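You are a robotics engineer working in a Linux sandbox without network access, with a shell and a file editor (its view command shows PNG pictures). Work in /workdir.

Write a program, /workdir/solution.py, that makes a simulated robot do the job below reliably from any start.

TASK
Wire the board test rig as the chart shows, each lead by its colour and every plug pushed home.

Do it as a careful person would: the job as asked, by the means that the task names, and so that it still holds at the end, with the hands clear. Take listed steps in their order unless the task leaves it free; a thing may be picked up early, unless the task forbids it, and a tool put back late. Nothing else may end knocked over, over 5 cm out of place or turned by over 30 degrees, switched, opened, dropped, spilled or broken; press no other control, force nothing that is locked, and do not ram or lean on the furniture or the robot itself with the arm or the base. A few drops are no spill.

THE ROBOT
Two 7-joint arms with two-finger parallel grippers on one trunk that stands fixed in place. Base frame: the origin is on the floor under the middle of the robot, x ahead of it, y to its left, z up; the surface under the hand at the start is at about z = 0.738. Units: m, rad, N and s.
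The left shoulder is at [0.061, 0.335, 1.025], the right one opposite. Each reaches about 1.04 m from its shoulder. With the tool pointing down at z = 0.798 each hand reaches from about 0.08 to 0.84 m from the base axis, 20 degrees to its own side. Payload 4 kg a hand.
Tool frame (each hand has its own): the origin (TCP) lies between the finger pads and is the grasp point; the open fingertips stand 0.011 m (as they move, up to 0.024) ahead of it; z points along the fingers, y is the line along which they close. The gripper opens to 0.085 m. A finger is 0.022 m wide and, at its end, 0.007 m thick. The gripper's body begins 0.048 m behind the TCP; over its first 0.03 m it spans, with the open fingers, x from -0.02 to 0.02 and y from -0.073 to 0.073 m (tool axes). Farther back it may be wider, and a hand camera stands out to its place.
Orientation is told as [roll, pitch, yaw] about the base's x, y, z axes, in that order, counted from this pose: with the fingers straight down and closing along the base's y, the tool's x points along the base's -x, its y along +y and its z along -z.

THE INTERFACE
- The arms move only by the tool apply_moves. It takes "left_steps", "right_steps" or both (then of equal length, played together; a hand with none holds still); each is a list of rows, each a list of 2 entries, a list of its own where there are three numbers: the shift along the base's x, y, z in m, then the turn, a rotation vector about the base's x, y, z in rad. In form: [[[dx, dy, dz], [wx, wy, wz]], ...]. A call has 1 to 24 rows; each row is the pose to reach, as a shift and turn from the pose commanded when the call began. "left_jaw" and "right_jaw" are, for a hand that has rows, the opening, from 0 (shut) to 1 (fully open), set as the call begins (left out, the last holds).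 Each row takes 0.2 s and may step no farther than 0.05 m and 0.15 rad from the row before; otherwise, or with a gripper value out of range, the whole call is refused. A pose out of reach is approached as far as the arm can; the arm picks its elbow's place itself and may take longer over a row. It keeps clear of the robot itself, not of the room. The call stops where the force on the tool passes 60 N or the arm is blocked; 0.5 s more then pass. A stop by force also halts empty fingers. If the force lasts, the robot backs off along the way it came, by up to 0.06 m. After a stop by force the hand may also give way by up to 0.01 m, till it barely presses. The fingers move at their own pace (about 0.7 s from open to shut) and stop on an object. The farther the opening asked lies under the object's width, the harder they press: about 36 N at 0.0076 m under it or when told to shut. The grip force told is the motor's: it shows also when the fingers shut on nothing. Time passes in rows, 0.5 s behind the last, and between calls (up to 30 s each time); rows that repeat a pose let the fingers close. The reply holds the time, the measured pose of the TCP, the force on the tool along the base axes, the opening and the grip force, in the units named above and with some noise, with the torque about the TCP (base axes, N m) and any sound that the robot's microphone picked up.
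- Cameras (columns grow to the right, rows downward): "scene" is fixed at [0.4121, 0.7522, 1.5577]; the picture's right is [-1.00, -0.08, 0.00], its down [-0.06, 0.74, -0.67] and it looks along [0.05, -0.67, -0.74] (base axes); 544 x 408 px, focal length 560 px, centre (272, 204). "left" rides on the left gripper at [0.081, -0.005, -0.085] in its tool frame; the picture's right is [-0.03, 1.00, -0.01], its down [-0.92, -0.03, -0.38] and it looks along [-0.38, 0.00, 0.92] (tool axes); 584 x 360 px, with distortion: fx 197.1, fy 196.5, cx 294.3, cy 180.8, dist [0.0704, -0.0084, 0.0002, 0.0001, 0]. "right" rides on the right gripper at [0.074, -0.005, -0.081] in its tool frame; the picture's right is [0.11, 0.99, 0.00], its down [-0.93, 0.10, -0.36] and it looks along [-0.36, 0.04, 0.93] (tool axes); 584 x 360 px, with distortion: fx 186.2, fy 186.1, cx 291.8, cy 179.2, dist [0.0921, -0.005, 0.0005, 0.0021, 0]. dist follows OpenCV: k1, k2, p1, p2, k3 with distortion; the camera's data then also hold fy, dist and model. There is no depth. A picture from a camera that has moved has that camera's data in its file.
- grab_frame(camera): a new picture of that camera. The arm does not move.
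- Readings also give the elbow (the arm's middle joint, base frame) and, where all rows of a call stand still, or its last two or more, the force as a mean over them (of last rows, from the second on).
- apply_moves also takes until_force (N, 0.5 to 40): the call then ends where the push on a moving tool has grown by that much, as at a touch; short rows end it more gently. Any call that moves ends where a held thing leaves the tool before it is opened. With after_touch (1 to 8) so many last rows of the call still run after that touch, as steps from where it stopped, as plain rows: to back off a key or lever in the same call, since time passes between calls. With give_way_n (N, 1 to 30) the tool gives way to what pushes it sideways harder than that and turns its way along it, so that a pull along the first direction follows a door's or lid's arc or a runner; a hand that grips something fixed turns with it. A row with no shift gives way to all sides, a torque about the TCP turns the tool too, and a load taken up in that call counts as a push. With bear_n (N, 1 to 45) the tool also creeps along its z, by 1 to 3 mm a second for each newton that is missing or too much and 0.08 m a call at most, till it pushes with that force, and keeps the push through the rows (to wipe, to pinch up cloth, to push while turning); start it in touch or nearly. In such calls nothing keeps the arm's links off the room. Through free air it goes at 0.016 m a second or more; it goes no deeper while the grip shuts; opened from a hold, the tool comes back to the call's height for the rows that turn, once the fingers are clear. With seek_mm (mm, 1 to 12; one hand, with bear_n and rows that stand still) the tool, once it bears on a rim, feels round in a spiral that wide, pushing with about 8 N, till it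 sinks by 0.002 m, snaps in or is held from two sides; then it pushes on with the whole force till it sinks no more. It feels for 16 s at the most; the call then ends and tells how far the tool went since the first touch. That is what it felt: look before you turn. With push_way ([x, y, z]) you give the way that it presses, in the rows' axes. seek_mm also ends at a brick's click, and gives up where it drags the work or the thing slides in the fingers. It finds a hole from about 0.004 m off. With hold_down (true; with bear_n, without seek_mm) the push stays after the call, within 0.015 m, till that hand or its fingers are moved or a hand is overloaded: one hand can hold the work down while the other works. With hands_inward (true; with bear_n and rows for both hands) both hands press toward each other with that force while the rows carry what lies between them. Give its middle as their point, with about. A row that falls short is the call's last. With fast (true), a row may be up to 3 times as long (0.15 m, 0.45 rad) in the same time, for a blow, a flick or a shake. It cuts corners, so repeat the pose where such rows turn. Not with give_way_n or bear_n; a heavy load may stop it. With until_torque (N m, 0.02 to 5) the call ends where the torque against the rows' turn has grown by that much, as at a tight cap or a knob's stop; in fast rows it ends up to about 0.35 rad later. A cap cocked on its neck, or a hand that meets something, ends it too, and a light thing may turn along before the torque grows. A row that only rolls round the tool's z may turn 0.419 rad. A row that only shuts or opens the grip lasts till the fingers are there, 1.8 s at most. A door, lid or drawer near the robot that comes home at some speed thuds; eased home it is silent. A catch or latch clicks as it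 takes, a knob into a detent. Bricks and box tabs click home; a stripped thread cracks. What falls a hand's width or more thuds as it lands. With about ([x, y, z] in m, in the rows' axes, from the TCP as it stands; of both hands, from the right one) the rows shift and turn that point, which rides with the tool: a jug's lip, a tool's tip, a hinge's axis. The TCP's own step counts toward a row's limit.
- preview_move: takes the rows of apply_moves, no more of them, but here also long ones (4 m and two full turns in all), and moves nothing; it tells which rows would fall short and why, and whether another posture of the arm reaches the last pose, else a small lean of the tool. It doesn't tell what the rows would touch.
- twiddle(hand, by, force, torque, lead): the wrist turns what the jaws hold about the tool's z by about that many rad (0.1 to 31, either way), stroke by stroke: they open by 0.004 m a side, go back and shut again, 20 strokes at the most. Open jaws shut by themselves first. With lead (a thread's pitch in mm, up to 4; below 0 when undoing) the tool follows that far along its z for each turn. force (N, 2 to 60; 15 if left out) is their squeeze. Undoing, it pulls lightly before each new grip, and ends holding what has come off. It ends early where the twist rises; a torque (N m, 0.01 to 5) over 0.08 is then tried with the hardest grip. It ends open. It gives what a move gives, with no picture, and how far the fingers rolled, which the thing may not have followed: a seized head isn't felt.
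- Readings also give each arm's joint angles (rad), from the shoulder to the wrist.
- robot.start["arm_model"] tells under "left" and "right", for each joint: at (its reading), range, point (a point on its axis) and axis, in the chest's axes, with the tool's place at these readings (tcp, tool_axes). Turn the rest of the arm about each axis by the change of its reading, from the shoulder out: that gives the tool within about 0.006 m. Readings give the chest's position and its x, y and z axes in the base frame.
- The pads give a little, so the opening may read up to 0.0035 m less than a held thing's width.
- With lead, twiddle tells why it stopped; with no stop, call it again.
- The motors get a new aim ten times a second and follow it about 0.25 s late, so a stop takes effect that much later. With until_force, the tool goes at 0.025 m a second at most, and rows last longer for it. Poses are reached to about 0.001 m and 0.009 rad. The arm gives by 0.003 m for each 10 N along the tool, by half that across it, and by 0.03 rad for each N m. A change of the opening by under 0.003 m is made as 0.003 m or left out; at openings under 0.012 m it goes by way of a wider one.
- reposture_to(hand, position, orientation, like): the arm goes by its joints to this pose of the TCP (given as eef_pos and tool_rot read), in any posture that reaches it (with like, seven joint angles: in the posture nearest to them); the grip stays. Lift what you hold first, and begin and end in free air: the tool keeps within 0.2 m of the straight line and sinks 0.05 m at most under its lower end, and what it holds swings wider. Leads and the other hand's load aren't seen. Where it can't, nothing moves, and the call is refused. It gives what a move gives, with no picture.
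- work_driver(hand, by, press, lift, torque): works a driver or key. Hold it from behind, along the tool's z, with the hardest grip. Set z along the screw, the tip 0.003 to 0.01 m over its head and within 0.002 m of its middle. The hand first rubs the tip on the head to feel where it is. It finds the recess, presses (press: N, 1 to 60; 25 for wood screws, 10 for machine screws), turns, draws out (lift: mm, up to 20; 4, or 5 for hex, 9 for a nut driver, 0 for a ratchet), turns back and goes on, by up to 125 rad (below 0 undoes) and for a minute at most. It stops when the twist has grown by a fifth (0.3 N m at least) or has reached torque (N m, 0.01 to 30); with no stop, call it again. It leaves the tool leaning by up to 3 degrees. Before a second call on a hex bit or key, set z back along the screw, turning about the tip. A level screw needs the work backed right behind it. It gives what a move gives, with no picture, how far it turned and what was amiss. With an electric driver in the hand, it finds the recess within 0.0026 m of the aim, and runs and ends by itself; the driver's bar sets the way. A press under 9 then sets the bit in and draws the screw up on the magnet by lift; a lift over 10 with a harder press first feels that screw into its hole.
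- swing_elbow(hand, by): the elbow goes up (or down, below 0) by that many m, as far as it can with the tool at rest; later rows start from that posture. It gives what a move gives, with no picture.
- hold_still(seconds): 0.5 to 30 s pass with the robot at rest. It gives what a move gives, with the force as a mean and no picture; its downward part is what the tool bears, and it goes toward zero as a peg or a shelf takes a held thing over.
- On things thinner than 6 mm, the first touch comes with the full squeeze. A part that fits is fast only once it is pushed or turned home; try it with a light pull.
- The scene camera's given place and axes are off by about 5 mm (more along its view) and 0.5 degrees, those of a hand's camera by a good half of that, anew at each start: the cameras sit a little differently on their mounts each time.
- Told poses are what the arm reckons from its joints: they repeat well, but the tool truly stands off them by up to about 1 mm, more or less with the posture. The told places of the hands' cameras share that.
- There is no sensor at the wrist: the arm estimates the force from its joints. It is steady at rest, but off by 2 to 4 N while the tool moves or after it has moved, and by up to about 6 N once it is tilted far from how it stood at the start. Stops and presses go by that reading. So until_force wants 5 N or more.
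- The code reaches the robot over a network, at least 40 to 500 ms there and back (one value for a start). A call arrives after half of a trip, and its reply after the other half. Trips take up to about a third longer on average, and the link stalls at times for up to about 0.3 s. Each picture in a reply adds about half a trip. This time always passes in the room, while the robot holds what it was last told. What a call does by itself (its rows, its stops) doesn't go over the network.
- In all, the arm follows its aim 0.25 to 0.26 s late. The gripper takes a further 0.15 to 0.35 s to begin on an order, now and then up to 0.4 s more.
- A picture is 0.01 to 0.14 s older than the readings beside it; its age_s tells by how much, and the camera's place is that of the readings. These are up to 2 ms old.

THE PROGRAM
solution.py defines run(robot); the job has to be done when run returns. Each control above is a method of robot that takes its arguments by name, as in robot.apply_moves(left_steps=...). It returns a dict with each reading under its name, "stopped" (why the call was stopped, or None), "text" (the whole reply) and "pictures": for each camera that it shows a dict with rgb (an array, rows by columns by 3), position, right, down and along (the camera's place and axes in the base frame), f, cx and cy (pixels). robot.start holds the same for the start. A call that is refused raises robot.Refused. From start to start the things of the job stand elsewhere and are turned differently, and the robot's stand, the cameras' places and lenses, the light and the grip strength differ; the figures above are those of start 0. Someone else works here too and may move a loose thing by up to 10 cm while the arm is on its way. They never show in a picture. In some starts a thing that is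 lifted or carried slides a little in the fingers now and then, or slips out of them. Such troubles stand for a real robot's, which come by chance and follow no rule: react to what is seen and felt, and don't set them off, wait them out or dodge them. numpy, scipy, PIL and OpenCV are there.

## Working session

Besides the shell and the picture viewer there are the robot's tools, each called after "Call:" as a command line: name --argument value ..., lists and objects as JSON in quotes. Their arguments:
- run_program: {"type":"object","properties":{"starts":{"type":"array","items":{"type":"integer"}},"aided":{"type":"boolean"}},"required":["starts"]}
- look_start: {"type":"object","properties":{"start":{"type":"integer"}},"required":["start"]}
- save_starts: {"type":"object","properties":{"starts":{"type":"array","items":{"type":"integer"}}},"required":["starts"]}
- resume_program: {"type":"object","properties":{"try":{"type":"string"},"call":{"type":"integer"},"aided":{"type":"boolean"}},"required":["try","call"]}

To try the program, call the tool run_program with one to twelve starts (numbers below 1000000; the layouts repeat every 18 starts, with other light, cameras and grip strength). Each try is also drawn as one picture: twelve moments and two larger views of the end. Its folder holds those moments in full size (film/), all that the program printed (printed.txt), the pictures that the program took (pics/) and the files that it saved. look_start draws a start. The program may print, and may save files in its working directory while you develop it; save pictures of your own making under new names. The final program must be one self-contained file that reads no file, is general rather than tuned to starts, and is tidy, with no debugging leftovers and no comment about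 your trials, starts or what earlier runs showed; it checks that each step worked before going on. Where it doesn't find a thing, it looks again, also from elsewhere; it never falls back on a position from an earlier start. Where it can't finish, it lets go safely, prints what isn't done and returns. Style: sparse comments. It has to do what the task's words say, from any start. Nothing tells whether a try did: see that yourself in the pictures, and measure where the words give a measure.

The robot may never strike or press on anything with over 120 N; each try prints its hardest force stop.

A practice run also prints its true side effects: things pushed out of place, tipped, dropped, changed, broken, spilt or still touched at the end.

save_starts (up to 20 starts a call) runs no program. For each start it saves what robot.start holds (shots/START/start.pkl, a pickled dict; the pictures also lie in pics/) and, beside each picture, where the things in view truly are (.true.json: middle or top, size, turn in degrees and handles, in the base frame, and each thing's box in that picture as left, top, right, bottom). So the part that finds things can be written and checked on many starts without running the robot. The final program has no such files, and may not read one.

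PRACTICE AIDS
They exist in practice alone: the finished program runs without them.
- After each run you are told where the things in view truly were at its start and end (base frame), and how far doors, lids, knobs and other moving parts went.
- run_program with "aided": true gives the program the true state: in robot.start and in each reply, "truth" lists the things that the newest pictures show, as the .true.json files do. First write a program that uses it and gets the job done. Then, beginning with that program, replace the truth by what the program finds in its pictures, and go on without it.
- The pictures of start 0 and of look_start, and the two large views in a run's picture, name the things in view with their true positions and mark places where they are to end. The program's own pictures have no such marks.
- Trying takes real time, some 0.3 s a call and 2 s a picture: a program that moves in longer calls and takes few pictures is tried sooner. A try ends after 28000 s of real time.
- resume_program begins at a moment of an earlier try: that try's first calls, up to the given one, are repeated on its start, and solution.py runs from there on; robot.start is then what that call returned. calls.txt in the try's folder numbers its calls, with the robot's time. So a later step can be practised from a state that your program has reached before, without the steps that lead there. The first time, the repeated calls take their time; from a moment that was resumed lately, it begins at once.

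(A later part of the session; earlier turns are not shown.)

```bash
cd /workdir && cat lg.sh; cat mv.py | head -40; cat rp.py; cat exp/spy.py
```

```text
# lg.sh run start n1 n2 [width]
awk -v a=$3 -v b=$4 '$1>=a && $1<=b' runs/$1_start$2/log.txt | sed "s/  */ /g; s/\['\([a-z_]*\)'\]/\1/; s/\[ /[/g; s/stopped in row/stop/; s/(.* hand)//" | cut -c1-${5:-170}
# mv.py run cols scale start:n[,n..] ... : pictures taken at or just before call n
from dev import *
ims=[]
for a in sys.argv[4:]:
    s,ns=a.split(':'); room,V,d=load(sys.argv[1]+'_start'+s)
    for n in ns.split(','):
        if n[0]=='s': v=min([v for v in V if v.camera=='scene'],key=lambda v:abs(v.n-int(n[1:])))
        else: v=[v for v in V if v.n<=int(n) and v.camera!='scene'][-1]
        im=pic(v,float(sys.argv[3])); cv2.putText(im,s,(3,28),0,0.5,(0,255,255)); ims.append(im)
grid(ims,int(sys.argv[2]))
# replay helper: at(run,n) -> Body in the state after call n
from mock import *
import collections
def at(run,n):
    room,V,d=load(run); k=int(run.split('start')[1]); b=Body(None,start(k%18)[0])
    log=open(f'runs/{run}/log.txt').read()
    for name,kw,r,st in d['calls'][:n]:
        if 'clock' in r:
            b.state=r
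            for h in HANDS: b.resync(h)
    b.room=room; room.filled=dict([v for v in V if v.n<=n][-1].filled); b.mounts=d['mounts']; return b,V,d
def whys(b,hand,paths,q0=None,rival=None):
    C=collections.Counter()
    for p in paths:
        p=np.array([b.aims[hand],*p] if q0 is None else p); q=(b.joints(hand) if q0 is None else q0)[None]; w=None
        for k,(a,c) in enumerate(zip(p,p[1:])):
            for aim in np.linspace(a,c,16):
                q,ok=b.arms[hand].settle(q,aim[None,:3],aim_axes(aim[None])); w=why(b,hand,q[0],rival) or (None if ok[0] else 'reach')
                if w: break
            if w: break
        C[k,w]+=1
    return dict(C)
def whyat(b,hand,aim): return dict(collections.Counter(why(b,hand,q) for q in b.arms[hand].inverse(aim[:3],aim_axes(aim))))
import pickle,time,traceback,sys
np.set_printoptions(precision=4,suppress=True,linewidth=200)
LOG=[]; VIEWS=[]; CALLS=[]; STACK=[]; CTX={}; BRIEF=[]
_print=print
def log(*a): LOG.append('%d %.0fs '%(len(CALLS),CTX.get('clock',0))+' '.join(str(x) for x in a))
def print(*a):
    log('PRINT',*a); BRIEF.append('%d '%len(CALLS)+' '.join(str(x) for x in a).replace('Setback with the ','')[:110])
class Spy:
    def __init__(s,robot): s.r=robot; s.Refused=robot.Refused; s.start=robot.start
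    def __getattr__(s,name):
        def f(**kw):
            if CTX.get('clock',0)>TIME_LIMIT: raise SystemError('time')
            r=getattr(s.r,name)(**kw); CALLS.append((name,kw,{k:v for k,v in r.items() if k not in('pictures','text')},STACK[-1:]))
            if 'clock' in r:
                CTX['clock']=r['clock']; h='left' if 'left_steps' in kw or kw.get('hand')=='left' else 'right'
                F=np.array(r[h+'_wrist_force'])
                extra=[l[:150] for l in r['text'].split('\n') if not l.startswith(('left_','right_','left joints','right joints','chest','clock','hardest','stops so'))]
                if extra or np.linalg.norm(F)>7 or kw.get(h+'_jaw')==0 or 'bear_n' in kw: log(' ',STACK[-1:],h,np.array(r[h+'_eef_pos']),'F',F,'w',r[h+'_width'],{k:v for k,v in kw.items() if k in('seek_mm','bear_n')} or '',*extra)
            elif 'heard' in r['text']: log('  frame:',r['text'])
            return r
        return f
def brief(a):
    if isinstance(a,Plug): return '%s/%s%.0f %s hd%.0f s%.2f'%(a.colour,a.kind.name,a.kind.width*1000,a.centre.round(4),np.degrees(heading(a.axis)),a.score)
    if isinstance(a,np.ndarray) and a.size<7: return a.round(4)
    if isinstance(a,float): return round(a,4)
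    return a if isinstance(a,(str,bool)) else ''
def traced(owner,name):
    f=getattr(owner,name)
    def g(s,*a,**k):
        log(' '*len(STACK)+name,*map(brief,a)); STACK.append(name); CTX[owner.__name__]=s
        try: return f(s,*a,**k)
        finally:
            if name in SNAP: STACK.append('after_'+name); CTX['Body'].look('scene'); STACK.pop()
            STACK.pop()
    setattr(owner,name,g)
SNAP=('finish_lead','begin_lead','lay_aside','free_lead'); TIME_LIMIT=1800
for o,names in ((Job,'begin_lead finish_lead take take_cord lay_aside clear_hands check_rig look_around'),(Hands,'pick lay_out hand_over insert push_home put_down unplug regrip step_rig free_lead pull leave_plug')):
    for n in names.split():
        if hasattr(o,n): traced(o,n)
_look=Body.look
def look(s,camera):
    CTX['Body']=s; v=_look(s,camera); d=dict(v.__dict__); d['rgb']=cv2.imencode('.png',v.rgb)[1]
    hold=CTX['Hands'].hold if 'Hands' in CTX else None
    VIEWS.append(dict(d,n=len(CALLS),camera=camera,tag=(STACK or ['survey'])[-1],hold=hold and (hold.hand,tuple(hold.kind),*hold[2:]),poses={h:s.pose(h) for h in HANDS},colour=getattr(CTX.get('Job'),'colour',None),filled=dict(s.room.filled) if s.room else {},rig=s.room and (*s.room.rig.centre,s.room.rig.yaw))); return v
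Body.look=look
_grip=Body.grip
def grip(s,hand,opening):
    if STACK[-1:]==['hand_over'] and opening==0: STACK.append('hov_at'); s.look(hand); STACK.pop()
    _grip(s,hand,opening)
Body.grip=grip
_fr=Room.follow_rig
def fr(s,view,*a):
    old=s.rig; r=_fr(s,view,*a)
    log('  rig',r and ((r.centre-old.centre)[:2]*1000).round(1),r and round(np.degrees(r.yaw-old.yaw),1),'MOVED'*(s.rig is not old),{n:round(float(s.rig_top.bareness(view,r or old,n)),2) for n in SOCKETS} if STACK[-1]=='check_rig' else '')
    return r
Room.follow_rig=fr
_run=run
def run(robot):
    t=time.time()
    try: _run(Spy(robot))
    except Exception: log(traceback.format_exc()); BRIEF.append(traceback.format_exc().strip().split("\n")[-1])
    room=CTX['Body'].room
    pickle.dump(dict(views=VIEWS,calls=CALLS,mounts=CTX['Body'].mounts,room=[(*f.centre,f.yaw) for f in (room.rig,room.bench,room.chart)]),open('spy.pkl','wb'))
    open('log.txt','w').write('\n'.join(LOG)+'\n')
    _print('\n'.join(BRIEF[-1:]),'\n%d setbacks, %.0f s sim, %.0f s real'%(len(BRIEF),CTX['clock'],time.time()-t))
```

```bash
cd /workdir && cat src/d_motion.py
```

```text
from c_arm import *

FULL_OPENING = 0.085
FINGER_END, FINGER_HALF, OPEN_TIPS = 0.0237, 0.011, 0.012 * UP
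STORED = (0.53, 0.98, 0.45)  # from where on, and how high, instruments fill the bench's far left corner
GIVE = np.array([0.0002, 0.0002, 0.00055])  # m per N
# Spheres (x, y, z, radius) that cover the hand behind its fingertips, in the tool's axes.
HAND_SPHERES = np.array([
    [0, 0.018, -0.012, 0.012], [0, -0.018, -0.012, 0.012], [0, 0.035, -0.045, 0.02], [0, -0.035, -0.045, 0.02],
    [0, 0.05, -0.075, 0.022], [0, -0.05, -0.075, 0.022], [0, 0, -0.05, 0.02], [0, 0, -0.095, 0.04],
    [0, 0, -0.135, 0.045], [0, 0, -0.185, 0.047], [0, 0, -0.245, 0.05], [0, 0, -0.31, 0.06],
    [0.084, 0, -0.097, 0.024], [0.055, 0.025, -0.16, 0.028], [0.055, -0.025, -0.16, 0.028], [-0.05, 0, -0.1, 0.022]])
ARM_RADII = np.concatenate([HAND_SPHERES[:, 3], [0.05, 0.05, 0.055, 0.075, 0.07, 0.065, 0.065, 0.07]])

Plan = namedtuple("Plan", "cost hand index path posture way")


def other(hand):
    return HANDS[1 - HANDS.index(hand)]


def aim_axes(aim):
    """Tool axes of aims given as (x, y, z, yaw, pitch, roll); with pitch over 0 the camera is uppermost."""
    aim = np.asarray(aim)
    turn = Rotation.from_euler("ZXY", aim.reshape(-1, 6)[:, [3, 5, 4]])
    return turn.as_matrix().reshape(aim.shape[:-1] + (3, 3)) @ DOWN


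def angles_of(axes, near_yaw):
    yaw, roll, pitch = Rotation.from_matrix(axes @ DOWN).as_euler("ZXY")
    return near_yaw + wrap(yaw - near_yaw), pitch, roll


def aim_at(point, held, yaw, pitch=0.0, roll=0.0):
    """The aim that brings a point given in the tool's axes to a point in the room."""
    aim = np.array([*point, yaw, pitch, roll])
    return shifted(aim, -aim_axes(aim) @ held)


def shifted(aim, by):
    return np.asarray(aim) + [*by, 0, 0, 0]


def raised(aim, height):
    return shifted(aim, height * UP)


def box_distance(points, half):
    d = np.abs(points) - half
    return np.linalg.norm(np.maximum(d, 0), axis=-1) + np.minimum(d.max(-1), 0)


def spheres(points, tool):
    hand = points[:, 7, None] + HAND_SPHERES[:, :3] @ tool.transpose(0, 2, 1)
    share = np.array([0.25, 0.5, 0.75, 1])[:, None]
    links = [points[:, a, None] + (points[:, b] - points[:, a])[:, None] * share for a, b in ((5, 3), (3, 1))]
    return np.concatenate([hand] + links, 1)


class Room:
    """What the arms keep clear of. The bench's frame lies at its near right corner, the chart's at its foot."""

    def __init__(self, rig, bench, chart):
        self.rig, self.bench, self.chart = rig, bench, chart
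        self.filled, self.pale, self.rig_top = {}, None, None

    def follow_rig(self, view, least_score=0.68):
        """Takes the rig's pose from a picture if it has been moved; tells the pose that the picture shows, if any."""
        score, seen = self.rig_top.locate(view, self.rig)
        if score < least_score:
            return None
        if np.linalg.norm(seen.world(MODULE_BOX) - self.rig.world(MODULE_BOX), axis=1).max() > 0.005:
            self.rig = seen
        return seen

    def on_bench(self, points):
        """How far points are inside the edges of the bench's top."""
        local = self.bench.local(points)[..., :2]
        return np.minimum(local, [BENCH_DEPTH, BENCH_WIDTH] - local).min(-1)

    def from_board(self, points):
        return box_distance(self.rig.local(points)[..., :2], BOARD_BOX[1, :2])

    def distance(self, points):
        rig = self.rig
        local = rig.local(points)
        gaps = [points[..., 2] - rig.table, box_distance(local + [0, 0, 0.05], [0.103, 0.173, 0.05])]
        for name in self.filled:
            gaps.append(box_distance(points - rig.socket(name), [0, 0, 0.035]) - 0.007)
        x, y, z = np.moveaxis(self.chart.local(points), -1, 0)
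        face = z * np.sin(CHART_LEAN) - x * np.cos(CHART_LEAN)
        gaps.append(np.maximum.reduce([face, np.abs(y) - CHART_WIDTH / 2, z - 0.27]) - 0.012)
        x, y, z = np.moveaxis(self.bench.local(points), -1, 0)
        gaps.append(y - np.interp(z, [0.3, 0.5], [0.008, 0.03]))
        gaps.append(np.maximum.reduce([STORED[0] - x, STORED[1] - y, z - STORED[2]]))
        gaps.append(np.hypot(points[..., 0] + 0.03, points[..., 1]) - 0.06)
        return np.minimum.reduce(gaps)


class Body:
    """The robot's two arms: where they are aimed, and how they get elsewhere."""

    def __init__(self, robot, start):
        self.robot, self.state, self.room, self.heard = robot, start, None, ""
        self.arms = {h: Arm(start["arm_model"][h], start["chest position"]) for h in HANDS}
        self.mounts = {h: np.zeros(6) for h in HANDS}
        self.told, self.aims, self.eyes = {}, {h: np.zeros(6) for h in HANDS}, {}
        for hand in HANDS:
            self.resync(hand)
            pos, axes = self.pose(hand)
            self.eyes[hand] = (start["pictures"][hand]["position"] - pos) @ axes

    def call(self, control, **arguments):
        try:
            self.state = getattr(self.robot, control)(**arguments)
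        except self.robot.Refused as refusal:
            raise Trouble("a move was refused: %s" % refusal)
        self.heard += str(self.state.get("heard") or "")

    def pose(self, hand):
        turn = Rotation.from_euler("xyz", self.state[hand + "_tool_rot"]).as_matrix()
        return np.array(self.state[hand + "_eef_pos"]), turn @ DOWN

    def joints(self, hand):
        return np.array(self.state[hand + "_joint angles"])

    def width(self, hand):
        return self.state[hand + "_width"]

    def force(self, hand):
        return np.array(self.state[hand + "_wrist_force"])

    def span(self, hand, points):
        """How far out from this hand's shoulder points lie."""
        return np.linalg.norm((points - self.arms[hand].shoulder)[..., :2], axis=-1)

    def nearest(self, point):
        return min(HANDS, key=lambda hand: self.span(hand, point))

    def resync(self, hand):
        pos, axes = self.told[hand] = self.pose(hand)
        self.aims[hand] = np.array([*pos, *angles_of(axes, self.aims[hand][3])])

    def look(self, camera):
        view = View(self.robot.grab_frame(camera=camera)["pictures"][camera])
        if camera in HANDS:
            view = corrected(view, self.mounts[camera])
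            view.tool, view.width = self.pose(camera), self.width(camera)
        return view

    def move(self, hand, *aims, step=0.04, jaw=None, **options):
        """Goes straight from aim to aim; tells whether the hand got there unstopped."""
        rows, last = [], self.aims[hand]
        for aim in aims:
            d = np.asarray(aim) - last
            count = int(max(np.linalg.norm(d[:3]) / step, np.hypot(abs(d[3]) + abs(d[4]), d[5]) / 0.145)) + 1
            rows += [last + d * (i + 1) / count for i in range(count)]
            last = rows[-1]
        if jaw is not None:
            options[hand + "_jaw"] = min(jaw / FULL_OPENING, 1.0)
        for chunk in np.array_split(rows, -(-len(rows) // 24)):
            pos, axes = self.told[hand]
            steps = [[(row[:3] - pos).tolist(), rotvec(aim_axes(row) @ axes.T).tolist()] for row in chunk]
            self.call("apply_moves", **{hand + "_steps": steps}, **options)
            self.aims[hand], self.told[hand] = chunk[-1], (chunk[-1][:3], aim_axes(chunk[-1]))
            if self.state["stopped"] or "out of reach" in self.state["text"]:
                for halted in HANDS if self.state["stopped"] else [hand]:
                    self.resync(halted)
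                return False
        if len(rows) > 3 and np.linalg.norm(self.force(hand)) < 6:
            # In free air the hand comes to rest where the robot really aims it.
            aim = self.aims[hand] = shifted(last, 0.4 * (self.pose(hand)[0] - last[:3]))
            self.told[hand] = aim[:3], aim_axes(aim)
        return True

    def travel(self, hand, *aims, **options):
        if not self.move(hand, *aims, **options):
            raise Trouble("the %s hand didn't get there: %s" % (hand, self.state["stopped"] or "out of reach"))

    def shift(self, hand, by, **options):
        return self.move(hand, shifted(self.aims[hand], by), **options)

    def relax(self, hand):
        """Aims the hand where it is."""
        self.shift(hand, self.pose(hand)[0] - self.aims[hand][:3], step=0.005)

    def unload(self, hand):
        """Takes back what the arm has given under a push."""
        self.resync(hand)
        if np.linalg.norm(self.force(hand)) > 6:
            self.shift(hand, self.force(hand) * GIVE)
            self.resync(hand)

    def grip(self, hand, opening):
        self.shift(hand, [0, 0, 0], jaw=opening)

    def risk(self, hand, q, rival=None):
        """A cost for each posture: small in the open, infinite where it would touch or pass a joint's end."""
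        arm = self.arms[hand]
        points, hinges, tool = arm.forward(q)
        centres = spheres(points, tool)
        gaps = self.room.distance(centres) - ARM_RADII
        near_hand, near_room = gaps[:, :16].min(1), gaps[:, 16:].min(1)
        near_arm = (box_distance(centres[:, :16] - arm.shoulder, [0, 0, 0.15]) - ARM_RADII[:16]).min(1) - 0.09
        if rival is not False:
            rival = self.joints(other(hand)) if rival is None else rival
            others = spheres(*self.arms[other(hand)].forward(rival[None])[::2])[0]
            squares = (centres ** 2).sum(-1)[..., None] + (others ** 2).sum(-1) - 2 * centres @ others.T
            apart = np.sqrt(np.abs(squares)) - ARM_RADII - ARM_RADII[:, None]
            near_arm = np.minimum(near_arm, apart.min((1, 2)) - 0.015)
        # With the upper arm upright, the elbow may swing to any side.
        margins = np.array([near_hand / 0.015, near_room / 0.06, near_arm / 0.04, arm.slack(q) / 0.2, q[:, 3] / 0.6, np.abs(q[:, 1]) / 0.25])
        cost = [1, 1.5, 1, 1, 1, 3 if hand == "right" else 0.5] @ np.maximum(1 - margins, 0)
        return np.where(margins.min(0) < 0, np.inf, cost + 0.5 * hinges[:, 3, 2] ** 4 + 0.04 * q[:, 0] ** 2)

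    def simulate_leg(self, hand, q, begin, end, grace, rival):
        """As simulate, for one straight move; its first steps of grace may be risky."""
        arm, d, worst, travel = self.arms[hand], end - begin, np.zeros(len(q)), np.zeros(len(q))
        counts = np.ceil(np.maximum(np.linalg.norm(d[:, :3], axis=1) / 0.04, np.linalg.norm(d[:, 3:], axis=1) / 0.2))
        for i in range(1, int(counts.max(initial=0)) + 1):
            live = np.flatnonzero(np.isfinite(worst) & (counts >= i))
            if not len(live):
                break
            aims = begin[live] + d[live] * (i / counts[live, None])
            new, reached = arm.settle(q[live], aims[:, :3], aim_axes(aims))
            jump = np.abs(new - q[live]).max(1)
            cost = np.where(reached & (jump < 0.7), self.risk(hand, new, rival) + 4 * np.maximum(jump - 0.35, 0), np.inf)
            worst[live] = np.maximum(worst[live], np.where(grace[live] >= i, np.minimum(cost, 3), cost))
            travel[live] += jump
            q[live] = new
        return q, worst, travel

    def simulate(self, hand, q, paths, rival=None):
        """Where the arm's joints end up along each path of aims, the worst risk on it, and their travel."""
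        arm, q = self.arms[hand], q.copy()
        wrists = np.linalg.norm(paths[..., :3] - arm.hand * aim_axes(paths)[..., 2] - arm.shoulder, axis=-1)
        worst, travel = np.where(wrists.max(1) < arm.upper + arm.fore + 0.005, 0, np.inf), np.zeros(len(q))
        grace = 2 * (np.isinf(self.risk(hand, q, rival)) | (q[:, 3] < 0.25))
        for begin, end in zip(paths.swapaxes(0, 1), paths.swapaxes(0, 1)[1:]):
            live = np.flatnonzero(np.isfinite(worst))
            _, firsts, same = np.unique(np.hstack([q, end])[live], axis=0, return_index=True, return_inverse=True)
            some = live[firsts]
            ends, risks, travels = self.simulate_leg(hand, q[some], begin[some], end[some], (grace * (travel == 0))[some], rival)
            q[live], worst[live], travel[live] = ends[same], np.maximum(worst[live], risks[same]), travel[live] + travels[same]
        return q, worst, travel

    def approaches(self, hand, aim):
        """Ways from the present aim to another: straight or over the top, turning either way round."""
        now, ways = self.aims[hand], []
        turn = wrap(aim[3] - now[3])
        for yaw in (now[3] + turn, now[3] + turn - np.copysign(2 * np.pi, turn)):
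            end = np.array([*aim[:3], yaw, *aim[4:]])
            far = np.linalg.norm(end[:2] - now[:2]) > 0.06 or abs(yaw - now[3]) > 0.6
            height = self.room.rig.top + 0.13 if far else 0
            ways.append([now] + [raised(a, max(height - a[2], 0)) for a in (now, end)] + [end])
        return np.array(ways)

    def ease(self, hand, aim):
        """The least risk of any posture at this aim, the other arm left aside."""
        return self.risk(hand, self.arms[hand].inverse(aim[:3], aim_axes(aim)), False).min(initial=np.inf)

    def plan(self, hand, paths, costs, rival=None):
        """Ranks the ways to take up and follow one of the paths, if need be in another posture."""
        arm, now = self.arms[hand], self.joints(hand)
        paths = np.array(paths, float)
        firsts, which = np.unique(paths[:, 0], axis=0, return_inverse=True)

        def ranked(starts):
            options = [(i, *start) for k, *start in starts if np.isfinite(start[2]) for i in np.flatnonzero(which == k)]
            if not options:
                return []
            index, postures, ways, efforts = zip(*options)
            _, risks, travels = self.simulate(hand, np.array(postures), paths[list(index)], rival)
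            totals = np.take(costs, index) + efforts + risks + 0.05 * travels
            return [Plan(totals[i], hand, index[i], paths[index[i]], postures[i], ways[i])
                    for i in np.argsort(totals) if np.isfinite(totals[i])]

        ways = np.concatenate([self.approaches(hand, aim) for aim in firsts])
        ends, risks, travels = self.simulate(hand, np.tile(now, (len(ways), 1)), ways)
        plans = ranked([(i // 2, ends[i], ways[i], 0.5 * risks[i] + 0.08 * travels[i]) for i in range(len(ways))])
        if not (plans and plans[0].cost < min(costs) + 1.4):
            postures = [arm.inverse(aim[:3], aim_axes(aim)) for aim in firsts]
            plans += ranked([(k, q, None, 0.9 + 0.5 * risk + 0.2 * np.abs(q - now).max())
                             for k, some in enumerate(postures) for q, risk in zip(some, self.risk(hand, some))])
        return plans

    def joint_route(self, hand, goal):
        """Postures to pass on the way to another, such that the hand stays high and clear."""
        arm, now = self.arms[hand], self.joints(hand)
        ends = arm.forward(np.array([now, goal]))[0][:, 7]
        rng = np.random.default_rng(0)
        vias = (now + goal) / 2 + rng.normal(size=(150, 7)) * np.linspace(0, 1, 150)[:, None] * [1, 0.6, 1, 0.6, 1, 1, 0.5]
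        share = np.linspace(0, 1, 13)[1:, None, None]
        q = np.concatenate([now + (vias - now) * share, vias + (goal - vias) * share])
        flat = q.reshape(-1, 7)
        points, _, tool = arm.forward(flat)
        from_ends = np.linalg.norm(points[:, 7, None] - ends, axis=-1)
        floor = np.minimum((ends[:, 2] - 0.012 + 0.5 * from_ends).min(1), self.room.rig.top + 0.12)
        wide = (points[:, 7, 2] < floor) | (points[:, 7, 0] < 0.2) | (np.abs(points[:, 5:, 1]).max(1) > 0.65)
        risks = np.where(wide, np.inf, self.risk(hand, flat)).reshape(q.shape[:2]).max(0)
        totals = risks + 0.3 * (np.abs(vias - now).max(1) + np.abs(goal - vias).max(1)) + np.linspace(0, 0.3, 150)
        best = totals.argmin()
        if not np.isfinite(totals[best]):
            return None
        track = np.concatenate([ends[:1], points[:, 7].reshape(len(q), -1, 3)[:, best]])
        stops = [0]
        while stops[-1] < len(q):
            a = stops[-1]
            b = len(q) if best == 0 or a >= len(share) else len(share)
            while b > a + 1 and (np.linalg.norm(track[a:b + 1] - np.linspace(track[a], track[b], b + 1 - a), axis=1).max() > 0.12
                                 or track[a:b + 1, 2].min() < min(track[a, 2], track[b, 2]) - 0.03):
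                b -= 1
            stops.append(b)
        return q[np.array(stops[1:]) - 1, best]

    def take_up(self, plan, jaw):
        """Brings the arm to a plan's first aim in the plan's posture."""
        hand, aim = plan.hand, plan.path[0]
        if plan.way is not None:
            self.travel(hand, *plan.way[1:], jaw=jaw)
        else:
            route = self.joint_route(hand, plan.posture)
            if route is None:
                return False
            self.grip(hand, jaw)
            points, _, tools = self.arms[hand].forward(route)
            points[-1, 7], tools[-1] = aim[:3], aim_axes(aim)
            for q, pos, axes in zip(route, points[:, 7], tools):
                self.call("reposture_to", hand=hand, position=pos.tolist(), like=q.tolist(),
                          orientation=Rotation.from_matrix(axes @ DOWN).as_euler("xyz").tolist())
                self.resync(hand)
                if self.state["stopped"]:
                    raise Trouble("the %s arm was stopped on its way" % hand)
        self.aims[hand], self.told[hand] = aim.copy(), (aim[:3], aim_axes(aim))
        return True

    def start_best(self, plans, jaw=None):
        for plan in sorted(plans, key=lambda plan: plan.cost)[:60]:
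            if self.take_up(plan, jaw):
                return plan
        raise Trouble("no arm can get there")

    def go(self, hand, aims, costs, jaw=None):
        """Goes to the best of several aims."""
        return self.start_best(self.plan(hand, np.array(aims)[:, None], costs), jaw)

    def choose(self, hand, paths, costs, rival=None):
        """The index of the best path that goes on from the present aim and posture."""
        paths = np.array([[self.aims[hand], *path] for path in paths])
        _, risks, travels = self.simulate(hand, np.tile(self.joints(hand), (len(paths), 1)), paths, rival)
        totals = costs + risks + 0.05 * travels
        if not np.isfinite(totals.min()):
            raise Trouble("the %s arm finds no clear way on" % hand)
        return totals.argmin()

    def look_at(self, hand, point, distance, yaws, pitches, slant=0.38):
        """A picture of a point, seen at a slant to the tool's z; earlier yaws and pitches (degrees) are liked better."""
        target = self.eyes[hand] + distance * rot_y(-slant) @ UP
        aims = [aim_at(point, target, *np.radians([yaw, pitch])) for yaw in yaws for pitch in pitches]
        self.go(hand, aims, [0.25 * (i + j) for i in range(len(yaws)) for j in range(len(pitches))], jaw=0.02)
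        return self.look(hand)
```

```bash
cd /workdir && bash lg.sh 037 65 335 375 150; echo; bash lg.sh 037 66 150 160 150;  bash lg.sh 037 66 280 345 150
```

```text
336 893s begin_lead
336 893s look_around
340 900s take 
342 905s pick left grey/barrel10 [0.5336 0.3762 0.7376] hd90 s0.81 0.024 
344 909s pick left [0.5359 0.392 0.7617] F [-0.2 0.2 8.6] w 0.0249 
345 911s pick left [0.5373 0.3917 0.7654] F [-0.1 0.5 14.9] w 0.0 
346 911s PRINT Setback with the grey lead: the left hand doesn't hold it as it should.
346 911s clear_hands
352 923s check_rig
354 928s rig [2.3 0.1] -0.5 {'DC OUT': 0.86, 'DC IN': 0.94, 'REGULATOR +': 0.25, 'REGULATOR -': 0.37, 'AMMETER IN': 0.1, 'AMMETER OUT': -0.0, 'FLASHER
354 928s begin_lead
354 928s look_around
358 936s take 
358 936s take_cord 
358 936s take 
359 936s PRINT Setback with the green lead: no plug lies free.
359 936s clear_hands
365 955s check_rig
367 960s rig [2. 0.] -0.5 {'DC OUT': 0.96, 'DC IN': 0.94, 'REGULATOR +': 0.24, 'REGULATOR -': 0.36, 'AMMETER IN': 0.08, 'AMMETER OUT': -0.0, 'FLASHER 
367 960s begin_lead
367 960s look_around
371 969s take 
371 969s take_cord 
371 969s take 
372 969s PRINT Setback with the green lead: no plug lies free.
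372 969s clear_hands

153 392s take 
155 398s pick right blue/banana10 [0.473 -0.3073 0.7445] hd-2 s0.94 0.0236 [0.3501 -0.1111 0.7897]
158 404s pick right [0.4888 -0.3104 0.7661] F [1.1 -2. 5.7] w 0.0132 
159 404s PRINT Setback with the blue lead: the right hand doesn't hold it as it should.
159 404s clear_hands
282 703s take 
284 714s pick right green/banana10 [0.4615 -0.4554 0.7445] hd10 s0.91 0.0236 
287 724s pick right [0.4768 -0.4525 0.7641] F [0.6 0.5 0.3] w 0.0152 
288 724s PRINT Setback with the green lead: the right hand doesn't hold it as it should.
288 724s clear_hands
293 732s check_rig
295 737s rig [0.2 -0.2] 0.0 {'DC OUT': 0.0, 'DC IN': 0.95, 'REGULATOR +': 0.22, 'REGULATOR -': 0.56, 'AMMETER IN': 0.1, 'AMMETER OUT': -0.03, 'FLASHER
295 737s begin_lead
295 737s look_around
299 747s take 
301 758s pick right black/banana10 [0.4648 -0.2715 0.7445] hd-25 s0.81 0.0236 
304 764s pick right [0.4793 -0.2777 0.7637] F [-0.7 0.8 0.2] w 0.0152 
305 764s PRINT Setback with the black lead: the right hand doesn't hold it as it should.
305 764s clear_hands
311 774s check_rig
313 779s rig [0.2 -0.3] 0.0 {'DC OUT': 0.0, 'DC IN': 0.95, 'REGULATOR +': 0.18, 'REGULATOR -': 0.57, 'AMMETER IN': 0.09, 'AMMETER OUT': -0.02, 'FLASHE
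313 779s begin_lead
313 779s look_around
317 788s take 
320 801s pick right white/slim6 [0.5486 -0.2614 0.7457] hd66 s0.83 0.0205 
322 805s pick right [0.5556 -0.2493 0.7792] F [-5.1 -2.8 28. ] w 0.0212 
323 805s PRINT Setback with the white lead: a finger came down on something.
323 805s clear_hands
329 818s check_rig
331 823s rig [0.1 -0.2] 0.0 {'DC OUT': 0.0, 'DC IN': 0.95, 'REGULATOR +': 0.23, 'REGULATOR -': 0.58, 'AMMETER IN': 0.09, 'AMMETER OUT': -0.03, 'FLASHE
331 823s begin_lead
331 823s look_around
335 834s take 
337 843s pick left grey/barrel10 [0.5569 0.3522 0.7447] hd98 s0.78 0.024 
340 849s pick left [0.5546 0.3681 0.7642] F [-1. -0.5 1.1] w 0.0096 
340 849s pull [0.5548 0.3675 0.7941 4.8503 0. 0. ] [0.5867 0.3179 0.8643 4.6259 0.7 0. ] [0.6 0.4703 0.9931 4.6259 0.7 0. ] [0.5271 0.2942 1.1791 4.71
341 854s pull left [0.5757 0.3354 0.8403] F [-1.5 0.6 0.3] w 0.0 stop 6 : the held thing left the tool; the commanded pose is now the measured one
342 854s PRINT Setback with the grey lead: the left hand doesn't hold it as it should.
342 854s clear_hands
```

```bash
cd /workdir && python3 mv.py 037 3 0.9 66:155,284,301,320,337 65:342
```

```text
(no output)
```

View /workdir/tmp/a.png

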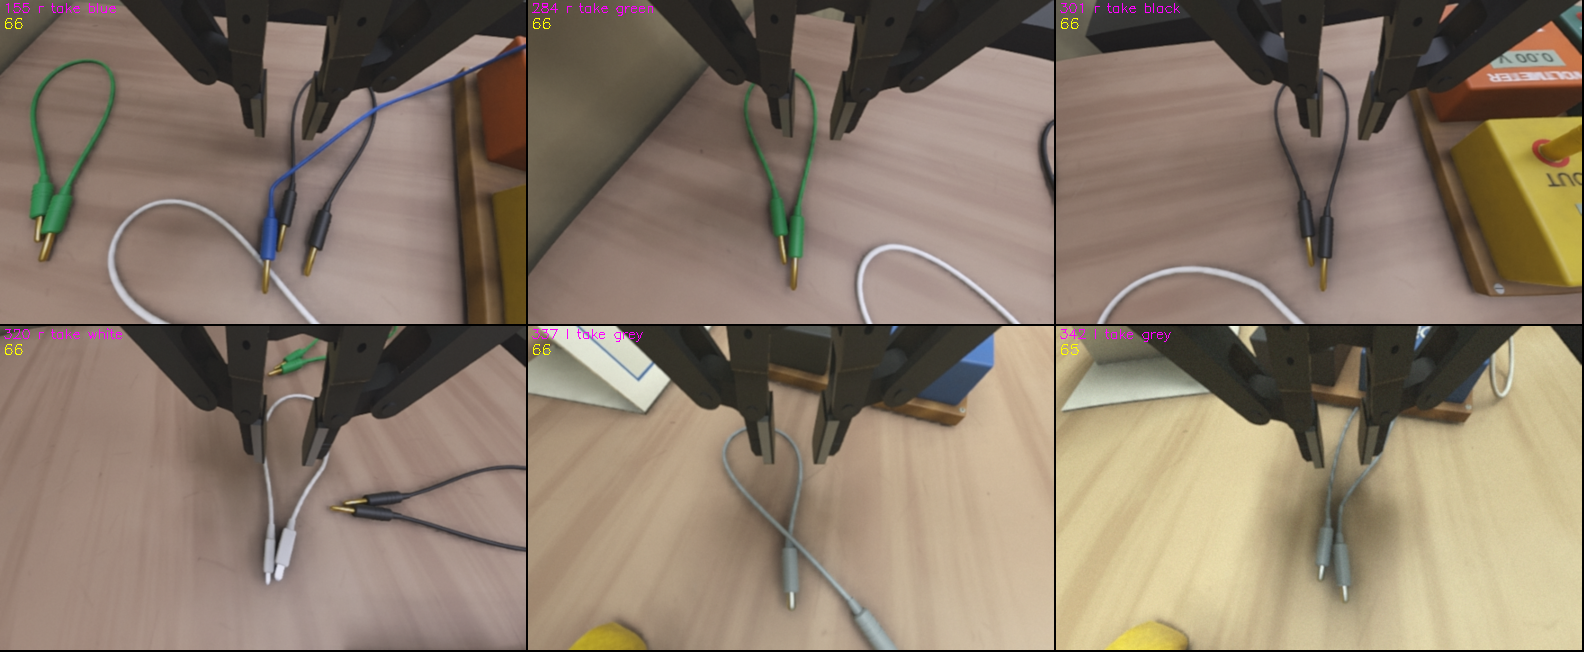

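```bash
cd /workdir && cat dev.py; cat src/f_survey.py; sed -n 1,200p mock.py | head -120
```

```text
import sys; sys.path.insert(0,'/workdir/src')
from h_job import *
import pickle,time
np.set_printoptions(precision=4,suppress=True,linewidth=200)
D=np.radians
rp,M0=pickle.load(open('/workdir/cal0.pkl','rb')); RIG0=Rig(*rp)
def views(run):
    L=pickle.load(open(f'/workdir/runs/{run}/log.pkl','rb'))
    out=[]
    for l in L:
        (c,p),=l['pictures'].items()
        v=View(p); v=corrected(v,M0[c]) if c in M0 else v; v.l=l; out.append(v)
    return out
def patch(v,c,ex,ey,hx,hy,res=0.0002,tick=0.005):
    a=np.arange(-hx,hx,res); b=np.arange(-hy,hy,res)
    P=np.array(c)+a[None,:,None]*np.array(ex)+b[:,None,None]*np.array(ey)
    im=v.sample(P)[0][...,::-1].copy()
    for k in range(-int(hx/tick),int(hx/tick)+1):
        X=int((k*tick+hx)/res); cv2.line(im,(X,0),(X,8),(255,0,255)); cv2.putText(im,str(round(k*tick*1000)),(X-8,20),0,0.3,(255,255,255))
    for k in range(-int(hy/tick),int(hy/tick)+1):
        Y=int((k*tick+hy)/res); cv2.line(im,(0,Y),(8 if k else 16,Y),(255,0,255))
    return im
def grid(ims,cols,out='/workdir/tmp/a.png'):
    H=max(i.shape[0] for i in ims);W=max(i.shape[1] for i in ims)
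    ims=[cv2.copyMakeBorder(i,0,H-i.shape[0]+2,0,W-i.shape[1]+2,0) for i in ims]
    while len(ims)%cols: ims.append(np.zeros_like(ims[0]))
    cv2.imwrite(out,np.vstack([np.hstack(ims[i:i+cols]) for i in range(0,len(ims),cols)]))
def tri(obs):
    r=least_squares(lambda p:np.concatenate([v.project(p)-uv for v,uv in obs]),obs[0][0].pos+obs[0][0].rays(obs[0][1])*0.3)
    return r.x,np.abs(r.fun).max().round(1)
def start(s):
    st=pickle.load(open(f'/workdir/shots/{s}/start.pkl','rb')); return st,{c:View(p) for c,p in st['pictures'].items()}
def top(im): return np.ascontiguousarray(im[::-1,::-1,::-1] if im.ndim==3 else im[::-1,::-1])
def mk(cls,d):
    o=object.__new__(cls); o.__dict__.update(d); return o
def sv(s):
    rig,V,M=pickle.load(open(f'/workdir/tmp/sv{s}.pkl','rb')); return rig,V
SV=[19,20,21,22,23,24,25,34]
import json,glob
def truth(s):
    T={}
    for k in (s,s%18):
        for f in glob.glob(f'/workdir/shots/{k}/pics/*.true.json'):
            d=json.load(open(f)); d=d['things'] if isinstance(d,dict) else d
            for t in d:
                if 'plug' in t['name'] and not any(n==t['name'] and np.hypot(x-t['centre'][0],y-t['centre'][1])<0.005 for n,x,y in T): T[(t['name'],*t['centre'][:2])]=t
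    return list(T.values())
def draw(v,plugs,sc=1.5,im=None):
    im=cv2.resize(top(v.rgb if im is None else im),None,fx=sc,fy=sc,interpolation=cv2.INTER_CUBIC); H,W=v.rgb.shape[:2]
    f=lambda p:tuple((([W-1,H-1]-v.project(p)+0.5)*sc-0.5).round().astype(int))
    for p in plugs:
        a,b=p.centre-p.axis*p.kind.body/2,p.centre+p.axis*p.kind.body/2
        cv2.line(im,f(a),f(b),(255,0,255)); cv2.circle(im,f(b),2,(255,255,0),-1); cv2.putText(im,'%s %.2f'%(p.colour[:4] if p.colour!='white' else p.kind.name+str(round(p.kind.width*1000)),p.score),f(b+p.axis*0.02),0,0.4,(255,255,255))
    return im
def load(run):
    f=glob.glob(f'/workdir/runs/{run}/spy.pkl')[0]; d=pickle.load(open(f,'rb')); V=[]
    for x in d['views']:
        v=mk(View,x); v.rgb=cv2.imdecode(x['rgb'],1); V.append(v)
    r=d['room']; return Room(Rig(*r[0]),Frame(*r[1]),Frame(*r[2])),V,d
def pic(v,sc=1,plugs=()):
    im=draw(v,plugs,sc) if v.camera!='scene' else cv2.resize(v.rgb[...,::-1],None,fx=sc*.88,fy=sc*.88,interpolation=cv2.INTER_AREA if sc<1 else cv2.INTER_CUBIC)
    cv2.putText(im,'%d %s %s %s'%(v.n,v.camera[0],v.tag,v.colour),(3,12),0,0.45,(255,0,255)); return im
def body_at(run,n):
    room,V,d=load(run); st=start(int(run.split('start')[1])%18)[0]; b=Body(None,st); b.room=room; b.mounts=d['mounts']
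    b.state=[c[2] for c in d['calls'][:n] if 'clock' in c[2]][-1]
    for h in HANDS:
        b.aims[h][3]=2.6; b.resync(h); v=[v for v in V if v.camera==h][-1]; b.eyes[h]=(v.pos-v.tool[0])@v.tool[1]
    room.filled=[v for v in V if v.n<=n][-1].filled; room.pale=pale_tint([v for v in V if v.tag=='survey' and v.camera!='scene'],room.rig)
    return b,V,d
from e_plugs import *

CAMERAS = ("scene", *HANDS)
SIDES = {"left": 1, "right": -1}
GIVING_YAW = {"left": 1.5 * np.pi, "right": 0.5 * np.pi}


def park(body, hand, busy):
    """Takes an arm up and away from where the other one is going to reach."""
    now, height = body.aims[hand], body.room.rig.top + 0.22
    lane = np.linspace(body.arms[other(hand)].shoulder[:2], busy[:2], 12)

    def crowding(postures):
        centres = spheres(*body.arms[hand].forward(np.array(postures))[::2])
        gaps = np.linalg.norm(centres[..., None, :2] - lane, axis=-1).min(-1) - ARM_RADII
        return 12 * np.maximum(0.31 - gaps[:, :16].min(1), 0) + 30 * np.maximum(0.19 - gaps.min(1), 0)

    if crowding([body.joints(hand)])[0] > 0.25 or now[2] < height - 0.08:
        places = [now[:2]] + [[x, SIDES[hand] * y] for x in (0.2, 0.28, 0.38, 0.5, 0.62) for y in (0.24, 0.32, 0.4, 0.48, 0.56)]
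        aims = np.array([[[*place, height, yaw, 0, 0]] for place in places for yaw in (now[3], GIVING_YAW[hand])])
        plans = body.plan(hand, aims, np.zeros(len(aims)))
        extras = crowding([plan.posture for plan in plans]) if plans else []
        body.start_best([plan._replace(cost=plan.cost + extra) for plan, extra in zip(plans, extras)])


def settle_rig(rig, views):
    """The rig's pose and the cameras' mounts from the rings in (hand, view) pairs, and the views that show them."""
    guesses = [rig] + [guess for score, guess in (spot_rig(view) for _, view in views[2::3]) if score > 0.6]
    rig = max(guesses, key=lambda guess: sum(len(find_rings(view, guess, 0.016)) for _, view in views[1::2]))
    mounts = {hand: np.zeros(6) for hand in HANDS}
    for reach in (0.016, 0.004):
        shots = [(hand, view, find_rings(corrected(view, mounts[hand]), rig, reach)) for hand, view in views]
        shots = [shot for shot in shots if len(shot[2]) >= 4]
        if any(sum(shot[0] == hand for shot in shots) < 2 for hand in HANDS):
            raise Trouble("the rig's sockets don't show")
        rig, mounts, _ = adjust(rig, shots)
    return rig, mounts, [corrected(view, mounts[hand]) for hand, view, _ in shots]


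def sight_rig(body):
    """The rig's rough pose; the hands go up and apart if they hide it."""
    for x, y, z in ((0.4, 0.25, 1.1), (0.3, 0.2, 1.12), (0.5, 0.3, 1.14), (0.5, 0.2, 1.1)):
        score, rig = max((spot_rig(body.look(camera)) for camera in CAMERAS), key=lambda found: found[0])
        if score > 0.7:
            return rig
        for hand in sorted(HANDS, key=lambda hand: SIDES[hand] * body.aims[hand][1]):
            body.travel(hand, [x, SIDES[hand] * y, z, body.aims[hand][3], 0, 0])
    raise Trouble("the rig isn't in sight")


def measure_room(body, rig):
    """Measures rig and bench, and calibrates the hands' cameras on the rig."""
    body.mounts = {hand: np.zeros(6) for hand in HANDS}
    wall = min(-0.48, body.state["right_elbow"][1] - 0.12, body.aims["right"][1] - 0.13)
    room = body.room = Room(rig, Frame(0, wall, rig.table, 0), Frame(*rig.centre[:2] + [0.13, 0], rig.table, 0))
    views, around = [], [(hand, body.look(hand)) for hand in HANDS]
    for hand in sorted(HANDS, key=lambda hand: abs(body.aims[hand][1] - rig.centre[1])):
        park(body, other(hand), rig.centre)
        around.append((other(hand), body.look(other(hand))))
        for distance, yaws, pitches in ((0.25, [0, 20, 40], [-25, -10]), (0.22, [85, 60, 110], [15, 0, -15]),
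                                        (0.2, [175, 150, 200], [25, 35]), (0.32, [175, 150, 200], [35, 45])):
            try:
                views.append((hand, body.look_at(hand, rig.centre, distance, yaws, pitches)))
            except Trouble as trouble:
                print("Skipping a view of the rig: %s." % trouble)
    room.rig, body.mounts, clear = settle_rig(rig, views)
    room.pale, room.rig_top = pale_tint(clear, room.rig), RigTop(clear, room.rig)
    room.bench = find_bench([corrected(view, body.mounts[hand]) for hand, view in around + views], room.rig)


def consult_chart(body):
    room, views = body.room, []
    hand = min(HANDS, key=lambda hand: abs(body.aims[hand][1] - room.rig.centre[1]))
    for offset, distance in (((0.15, -0.05, -0.03), 0.27), ((0.18, -0.08, 0.03), 0.3), ((0.1, 0, -0.03), 0.3),
                             ((0.2, 0.02, 0.06), 0.3), ((0.08, -0.12, -0.03), 0.25)):
        views.append(body.look_at(hand, room.rig.centre + room.bench.axes @ offset, distance, [180, 160, 200], [60, 50]))
        chart = find_chart(views, room.rig, room.bench)
        wiring = read_chart(views, chart)
        if wiring:
            room.chart = chart
            return wiring
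    raise Trouble("the chart can't be read")


def survey(body):
    """Gets to know the room; tells the two sockets of each lead."""
    for _ in range(3):
        try:
            measure_room(body, sight_rig(body))
            return consult_chart(body)
        except Trouble as trouble:
            print("Looking again, as %s." % trouble)
    return None
import os; os.environ['OMP_NUM_THREADS']=os.environ['OPENBLAS_NUM_THREADS']='1'
from dev import *
import f_survey,g_hands,h_job,traceback
VERB=0
ROOMS=pickle.load(open('rooms.pkl','rb'))
WIRING={'grey':['DC OUT','DC IN'],'red':['REGULATOR +','AMMETER IN'],'black':['REGULATOR -','BAT -'],'yellow':['AMMETER OUT','BAT +'],'green':['TEST -','VOLTMETER -'],'blue':['TEST +','VOLTMETER +'],'white':['FLASHER USB','JIG USB']}
def things(s):
    T=[]
    for k in (s%18,s%18+18):
        for f in glob.glob(f'/workdir/shots/{k}/pics/*.true.json'):
            d=json.load(open(f)); T+=d['things'] if isinstance(d,dict) else d
    return T
class Mock:
    class Refused(Exception): pass
    def __init__(s,k):
        s.start=start(k)[0]; s.b=Body(None,s.start); s.q={h:s.b.joints(h) for h in HANDS}; s.told=dict(s.b.told); s.w={h:0.085 for h in HANDS}; s.t=0; s.rep=0; s.gw=0.0096; s.n=0; s.where=[]
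    def reply(s,text=''):
        r={'stopped':None,'text':text,'clock':s.t}; s.n+=1
        for h in HANDS:
            P,_,R=s.b.arms[h].forward(s.q[h][None]); r[h+'_eef_pos']=P[0,7]; r[h+'_elbow']=P[0,3]; r[h+'_tool_rot']=Rotation.from_matrix(R[0]@DOWN).as_euler('xyz'); r[h+'_joint angles']=s.q[h]; r[h+'_width']=s.w[h]; r[h+'_wrist_force']=[0,0,0]
        return r
    def apply_moves(s,**k):
        text=''
        for h in HANDS:
            if h+'_jaw' in k: s.w[h]=k[h+'_jaw']*0.085 or (s.gw2 if s.w[other(h)]==s.gw else s.gw); s.t+=0.5
            p0,R0=s.told[h]; last=np.zeros(3),np.eye(3)
            for d,w in k.get(h+'_steps',[]):
                assert np.linalg.norm(d-last[0])<0.05 and np.linalg.norm(rotvec(rot(w)@last[1].T))<0.15; last=np.array(d),rot(w)
                s.told[h]=p0+d,rot(w)@R0; q,ok=s.b.arms[h].settle(s.q[h][None],*s.told[h],6); s.t+=0.2
                if not ok[0] or s.b.arms[h].slack(q)[0]<-0.01: text='out of reach'; s.told[h]=[x[0] for x in s.b.arms[h].forward(s.q[h][None])[::2]]; s.told[h][0]=s.told[h][0][7]; break
                s.q[h]=q[0]
        s.t+=0.8; r=s.reply(text)
        if k.get('bear_n',0)>20: r['heard']='snap'; s.t+=5
        return r
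    def reposture_to(s,hand,position,like,orientation):
        s.told[hand]=np.array(position),Rotation.from_euler('xyz',orientation).as_matrix()@DOWN
        s.where.append((s.n,[f.name for f in traceback.extract_stack() if f.name not in ('go','start_best','take_up','reposture_to','look_at','look_down')][-1],hand[0]))
        s.t+=np.abs(s.q[hand]-like).max()/0.33+1; s.rep+=1; s.q[hand]=s.b.arms[hand].settle(np.array([like]),*s.told[hand])[0][0]; return s.reply()
    def grab_frame(s,camera): s.t+=0.5; return s.start
def trial(k,seed=0):
    rng=np.random.default_rng(k+100*seed); m=Mock(k); rig,bench=ROOMS[k]; T=things(k)
    ch=[t for t in T if 'chart' in t['name']]
    chart=Frame(*bench.world([0.41,bench.local(rig.centre)[1],0])[:2],rig.table,bench.yaw+rng.uniform(-.2,.2))
    f_survey.spot_rig=lambda v:(1,rig); f_survey.settle_rig=lambda r,v:(rig,{h:np.zeros(6) for h in HANDS},[]); f_survey.RigTop=lambda *a:type('T',(),{'bareness':lambda *a:0})(); Room.follow_rig=lambda s,v,*a:s.rig; f_survey.pale_tint=lambda *a:0; f_survey.find_bench=lambda *a:bench; f_survey.find_chart=lambda *a:chart; f_survey.read_chart=lambda *a:WIRING
    room=Room(rig,bench,chart); P={}
    for c in ORDER:
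        L=[t for t in T if t['name'].startswith(c) and 'lead' in t['name']]; P[c]=[]
        for t in truth(k):
            if t['name'].startswith(c) and L: P[c].append(Plug(c,kinds_of(c)[:2][-1],at_height(t['centre'],rig.table+0.005),unit(at_height(np.subtract(t['centre'],L[0]['centre']),0)),0.9))
        while not P[c]:
            p=rig.world([rng.uniform(-.15,.2),rng.uniform(.25,.48)*(1 if c in('grey','red','yellow') else -1),-0.045])
            if room.on_bench(p)>0.12 and room.distance(p+0.1*UP)>0.09 and p[0]<0.72: P[c].append(Plug(c,kinds_of(c)[rng.integers(len(kinds_of(c)[:2]))],p,rot_z(rng.uniform(0,6.3))[:,0],0.9))
    body=Body(m,m.start); J=[]
    def fp(g,colours):
        j=J[0]
        if j.colour and len(j.free_sockets(j.colour))==1:
            kd=[x for x in kinds_of(j.colour) if x.name!={'FLASHER USB':'slim','JIG USB':'wide'}.get(j.free_sockets(j.colour)[0])]
            return [Plug(j.colour,kd[rng.integers(len(kd))],at_height(j.loose_ends[j.colour],rig.table+0.005),rot_z(rng.normal()*0.7)@unit(at_height(j.loose_ends[j.colour]-rig.centre,0)),0.9)]
        return [p for c in colours for p in P[c]]
    def rf(g,p,*a): m.gw=p.kind.width; m.gw2=p.kind.height; return p
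    h_job.Ground=lambda *a:None; h_job.find_plugs=fp; h_job.refit=rf; h_job.finger_room=lambda g,p:(float(room.from_board(p.centre)<0.03)*.05,0.024); h_job.clutter=lambda g,G,c:(cv2.resize(rng.uniform(0,1,(8,14)),G.shape[1::-1])*0.04>rng.uniform(0,1,G.shape[:2]),np.zeros(G.shape[:2],bool)); g_hands.find_ring=lambda v,r,n,reach:(r.socket(n),1)
    t0=time.time()
    h_job.find_cords=lambda *a:[]
    def att(self,step):
        try: step()
        except Trouble as e:
            tb=traceback.extract_tb(sys.exc_info()[2]); print('\n  ',k,self.colour,e,[f'{f.name}' for f in tb[1:]],np.round(list(body.aims.values()),2).tolist() if VERB else '')
            if step.__name__ in('begin_lead','finish_lead') and 'forced' not in str(e):
                self.hands.hold=None; body.heard+='snapsnap'; self.room.filled[self.free_sockets(self.colour)[0]]=self.colour
                if self.free_sockets(self.colour): self.room.filled[self.free_sockets(self.colour)[0]]=self.colour
            return False
        return True
    Job.attempt=att; Job.check_rig=lambda s:None
    try:
        w=f_survey.survey(body); ts=m.t; J.append(Job(body,w)); J[0].work()
        print(k,'%.0fs r%d;'%(m.t,m.rep),flush=True,end=' ')
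    except Trouble as e:
        tb=traceback.extract_tb(sys.exc_info()[2]); print(k,'FAIL',e,[f'{f.name}:{f.lineno}' for f in tb[1:]],np.round(list(body.aims.values()),2).tolist(),flush=True)
if __name__=='__main__':
    for k in sys.argv[2:]: trial(int(k),int(sys.argv[1]))
def why(b,hand,q,rival=None):
    arm=b.arms[hand]; P,_,R=arm.forward(q[None]); C=spheres(P,R)[0]; g=b.room.distance(C)-ARM_RADII
    O=spheres(*b.arms[other(hand)].forward(b.joints(other(hand))[None])[::2])[0]; ap=np.linalg.norm(C[:,None]-O,axis=-1)-ARM_RADII-ARM_RADII[:,None]
    sl=np.minimum(q-arm.limits[:,0],arm.limits[:,1]-q)
    return 'room%d'%g.argmin() if g.min()<0 else 'j%d'%sl.argmin() if sl.min()<0 else 'other%d-%d'%np.unravel_index(ap.argmin(),ap.shape) if ap.min()<0.015 and rival is not False else None
```

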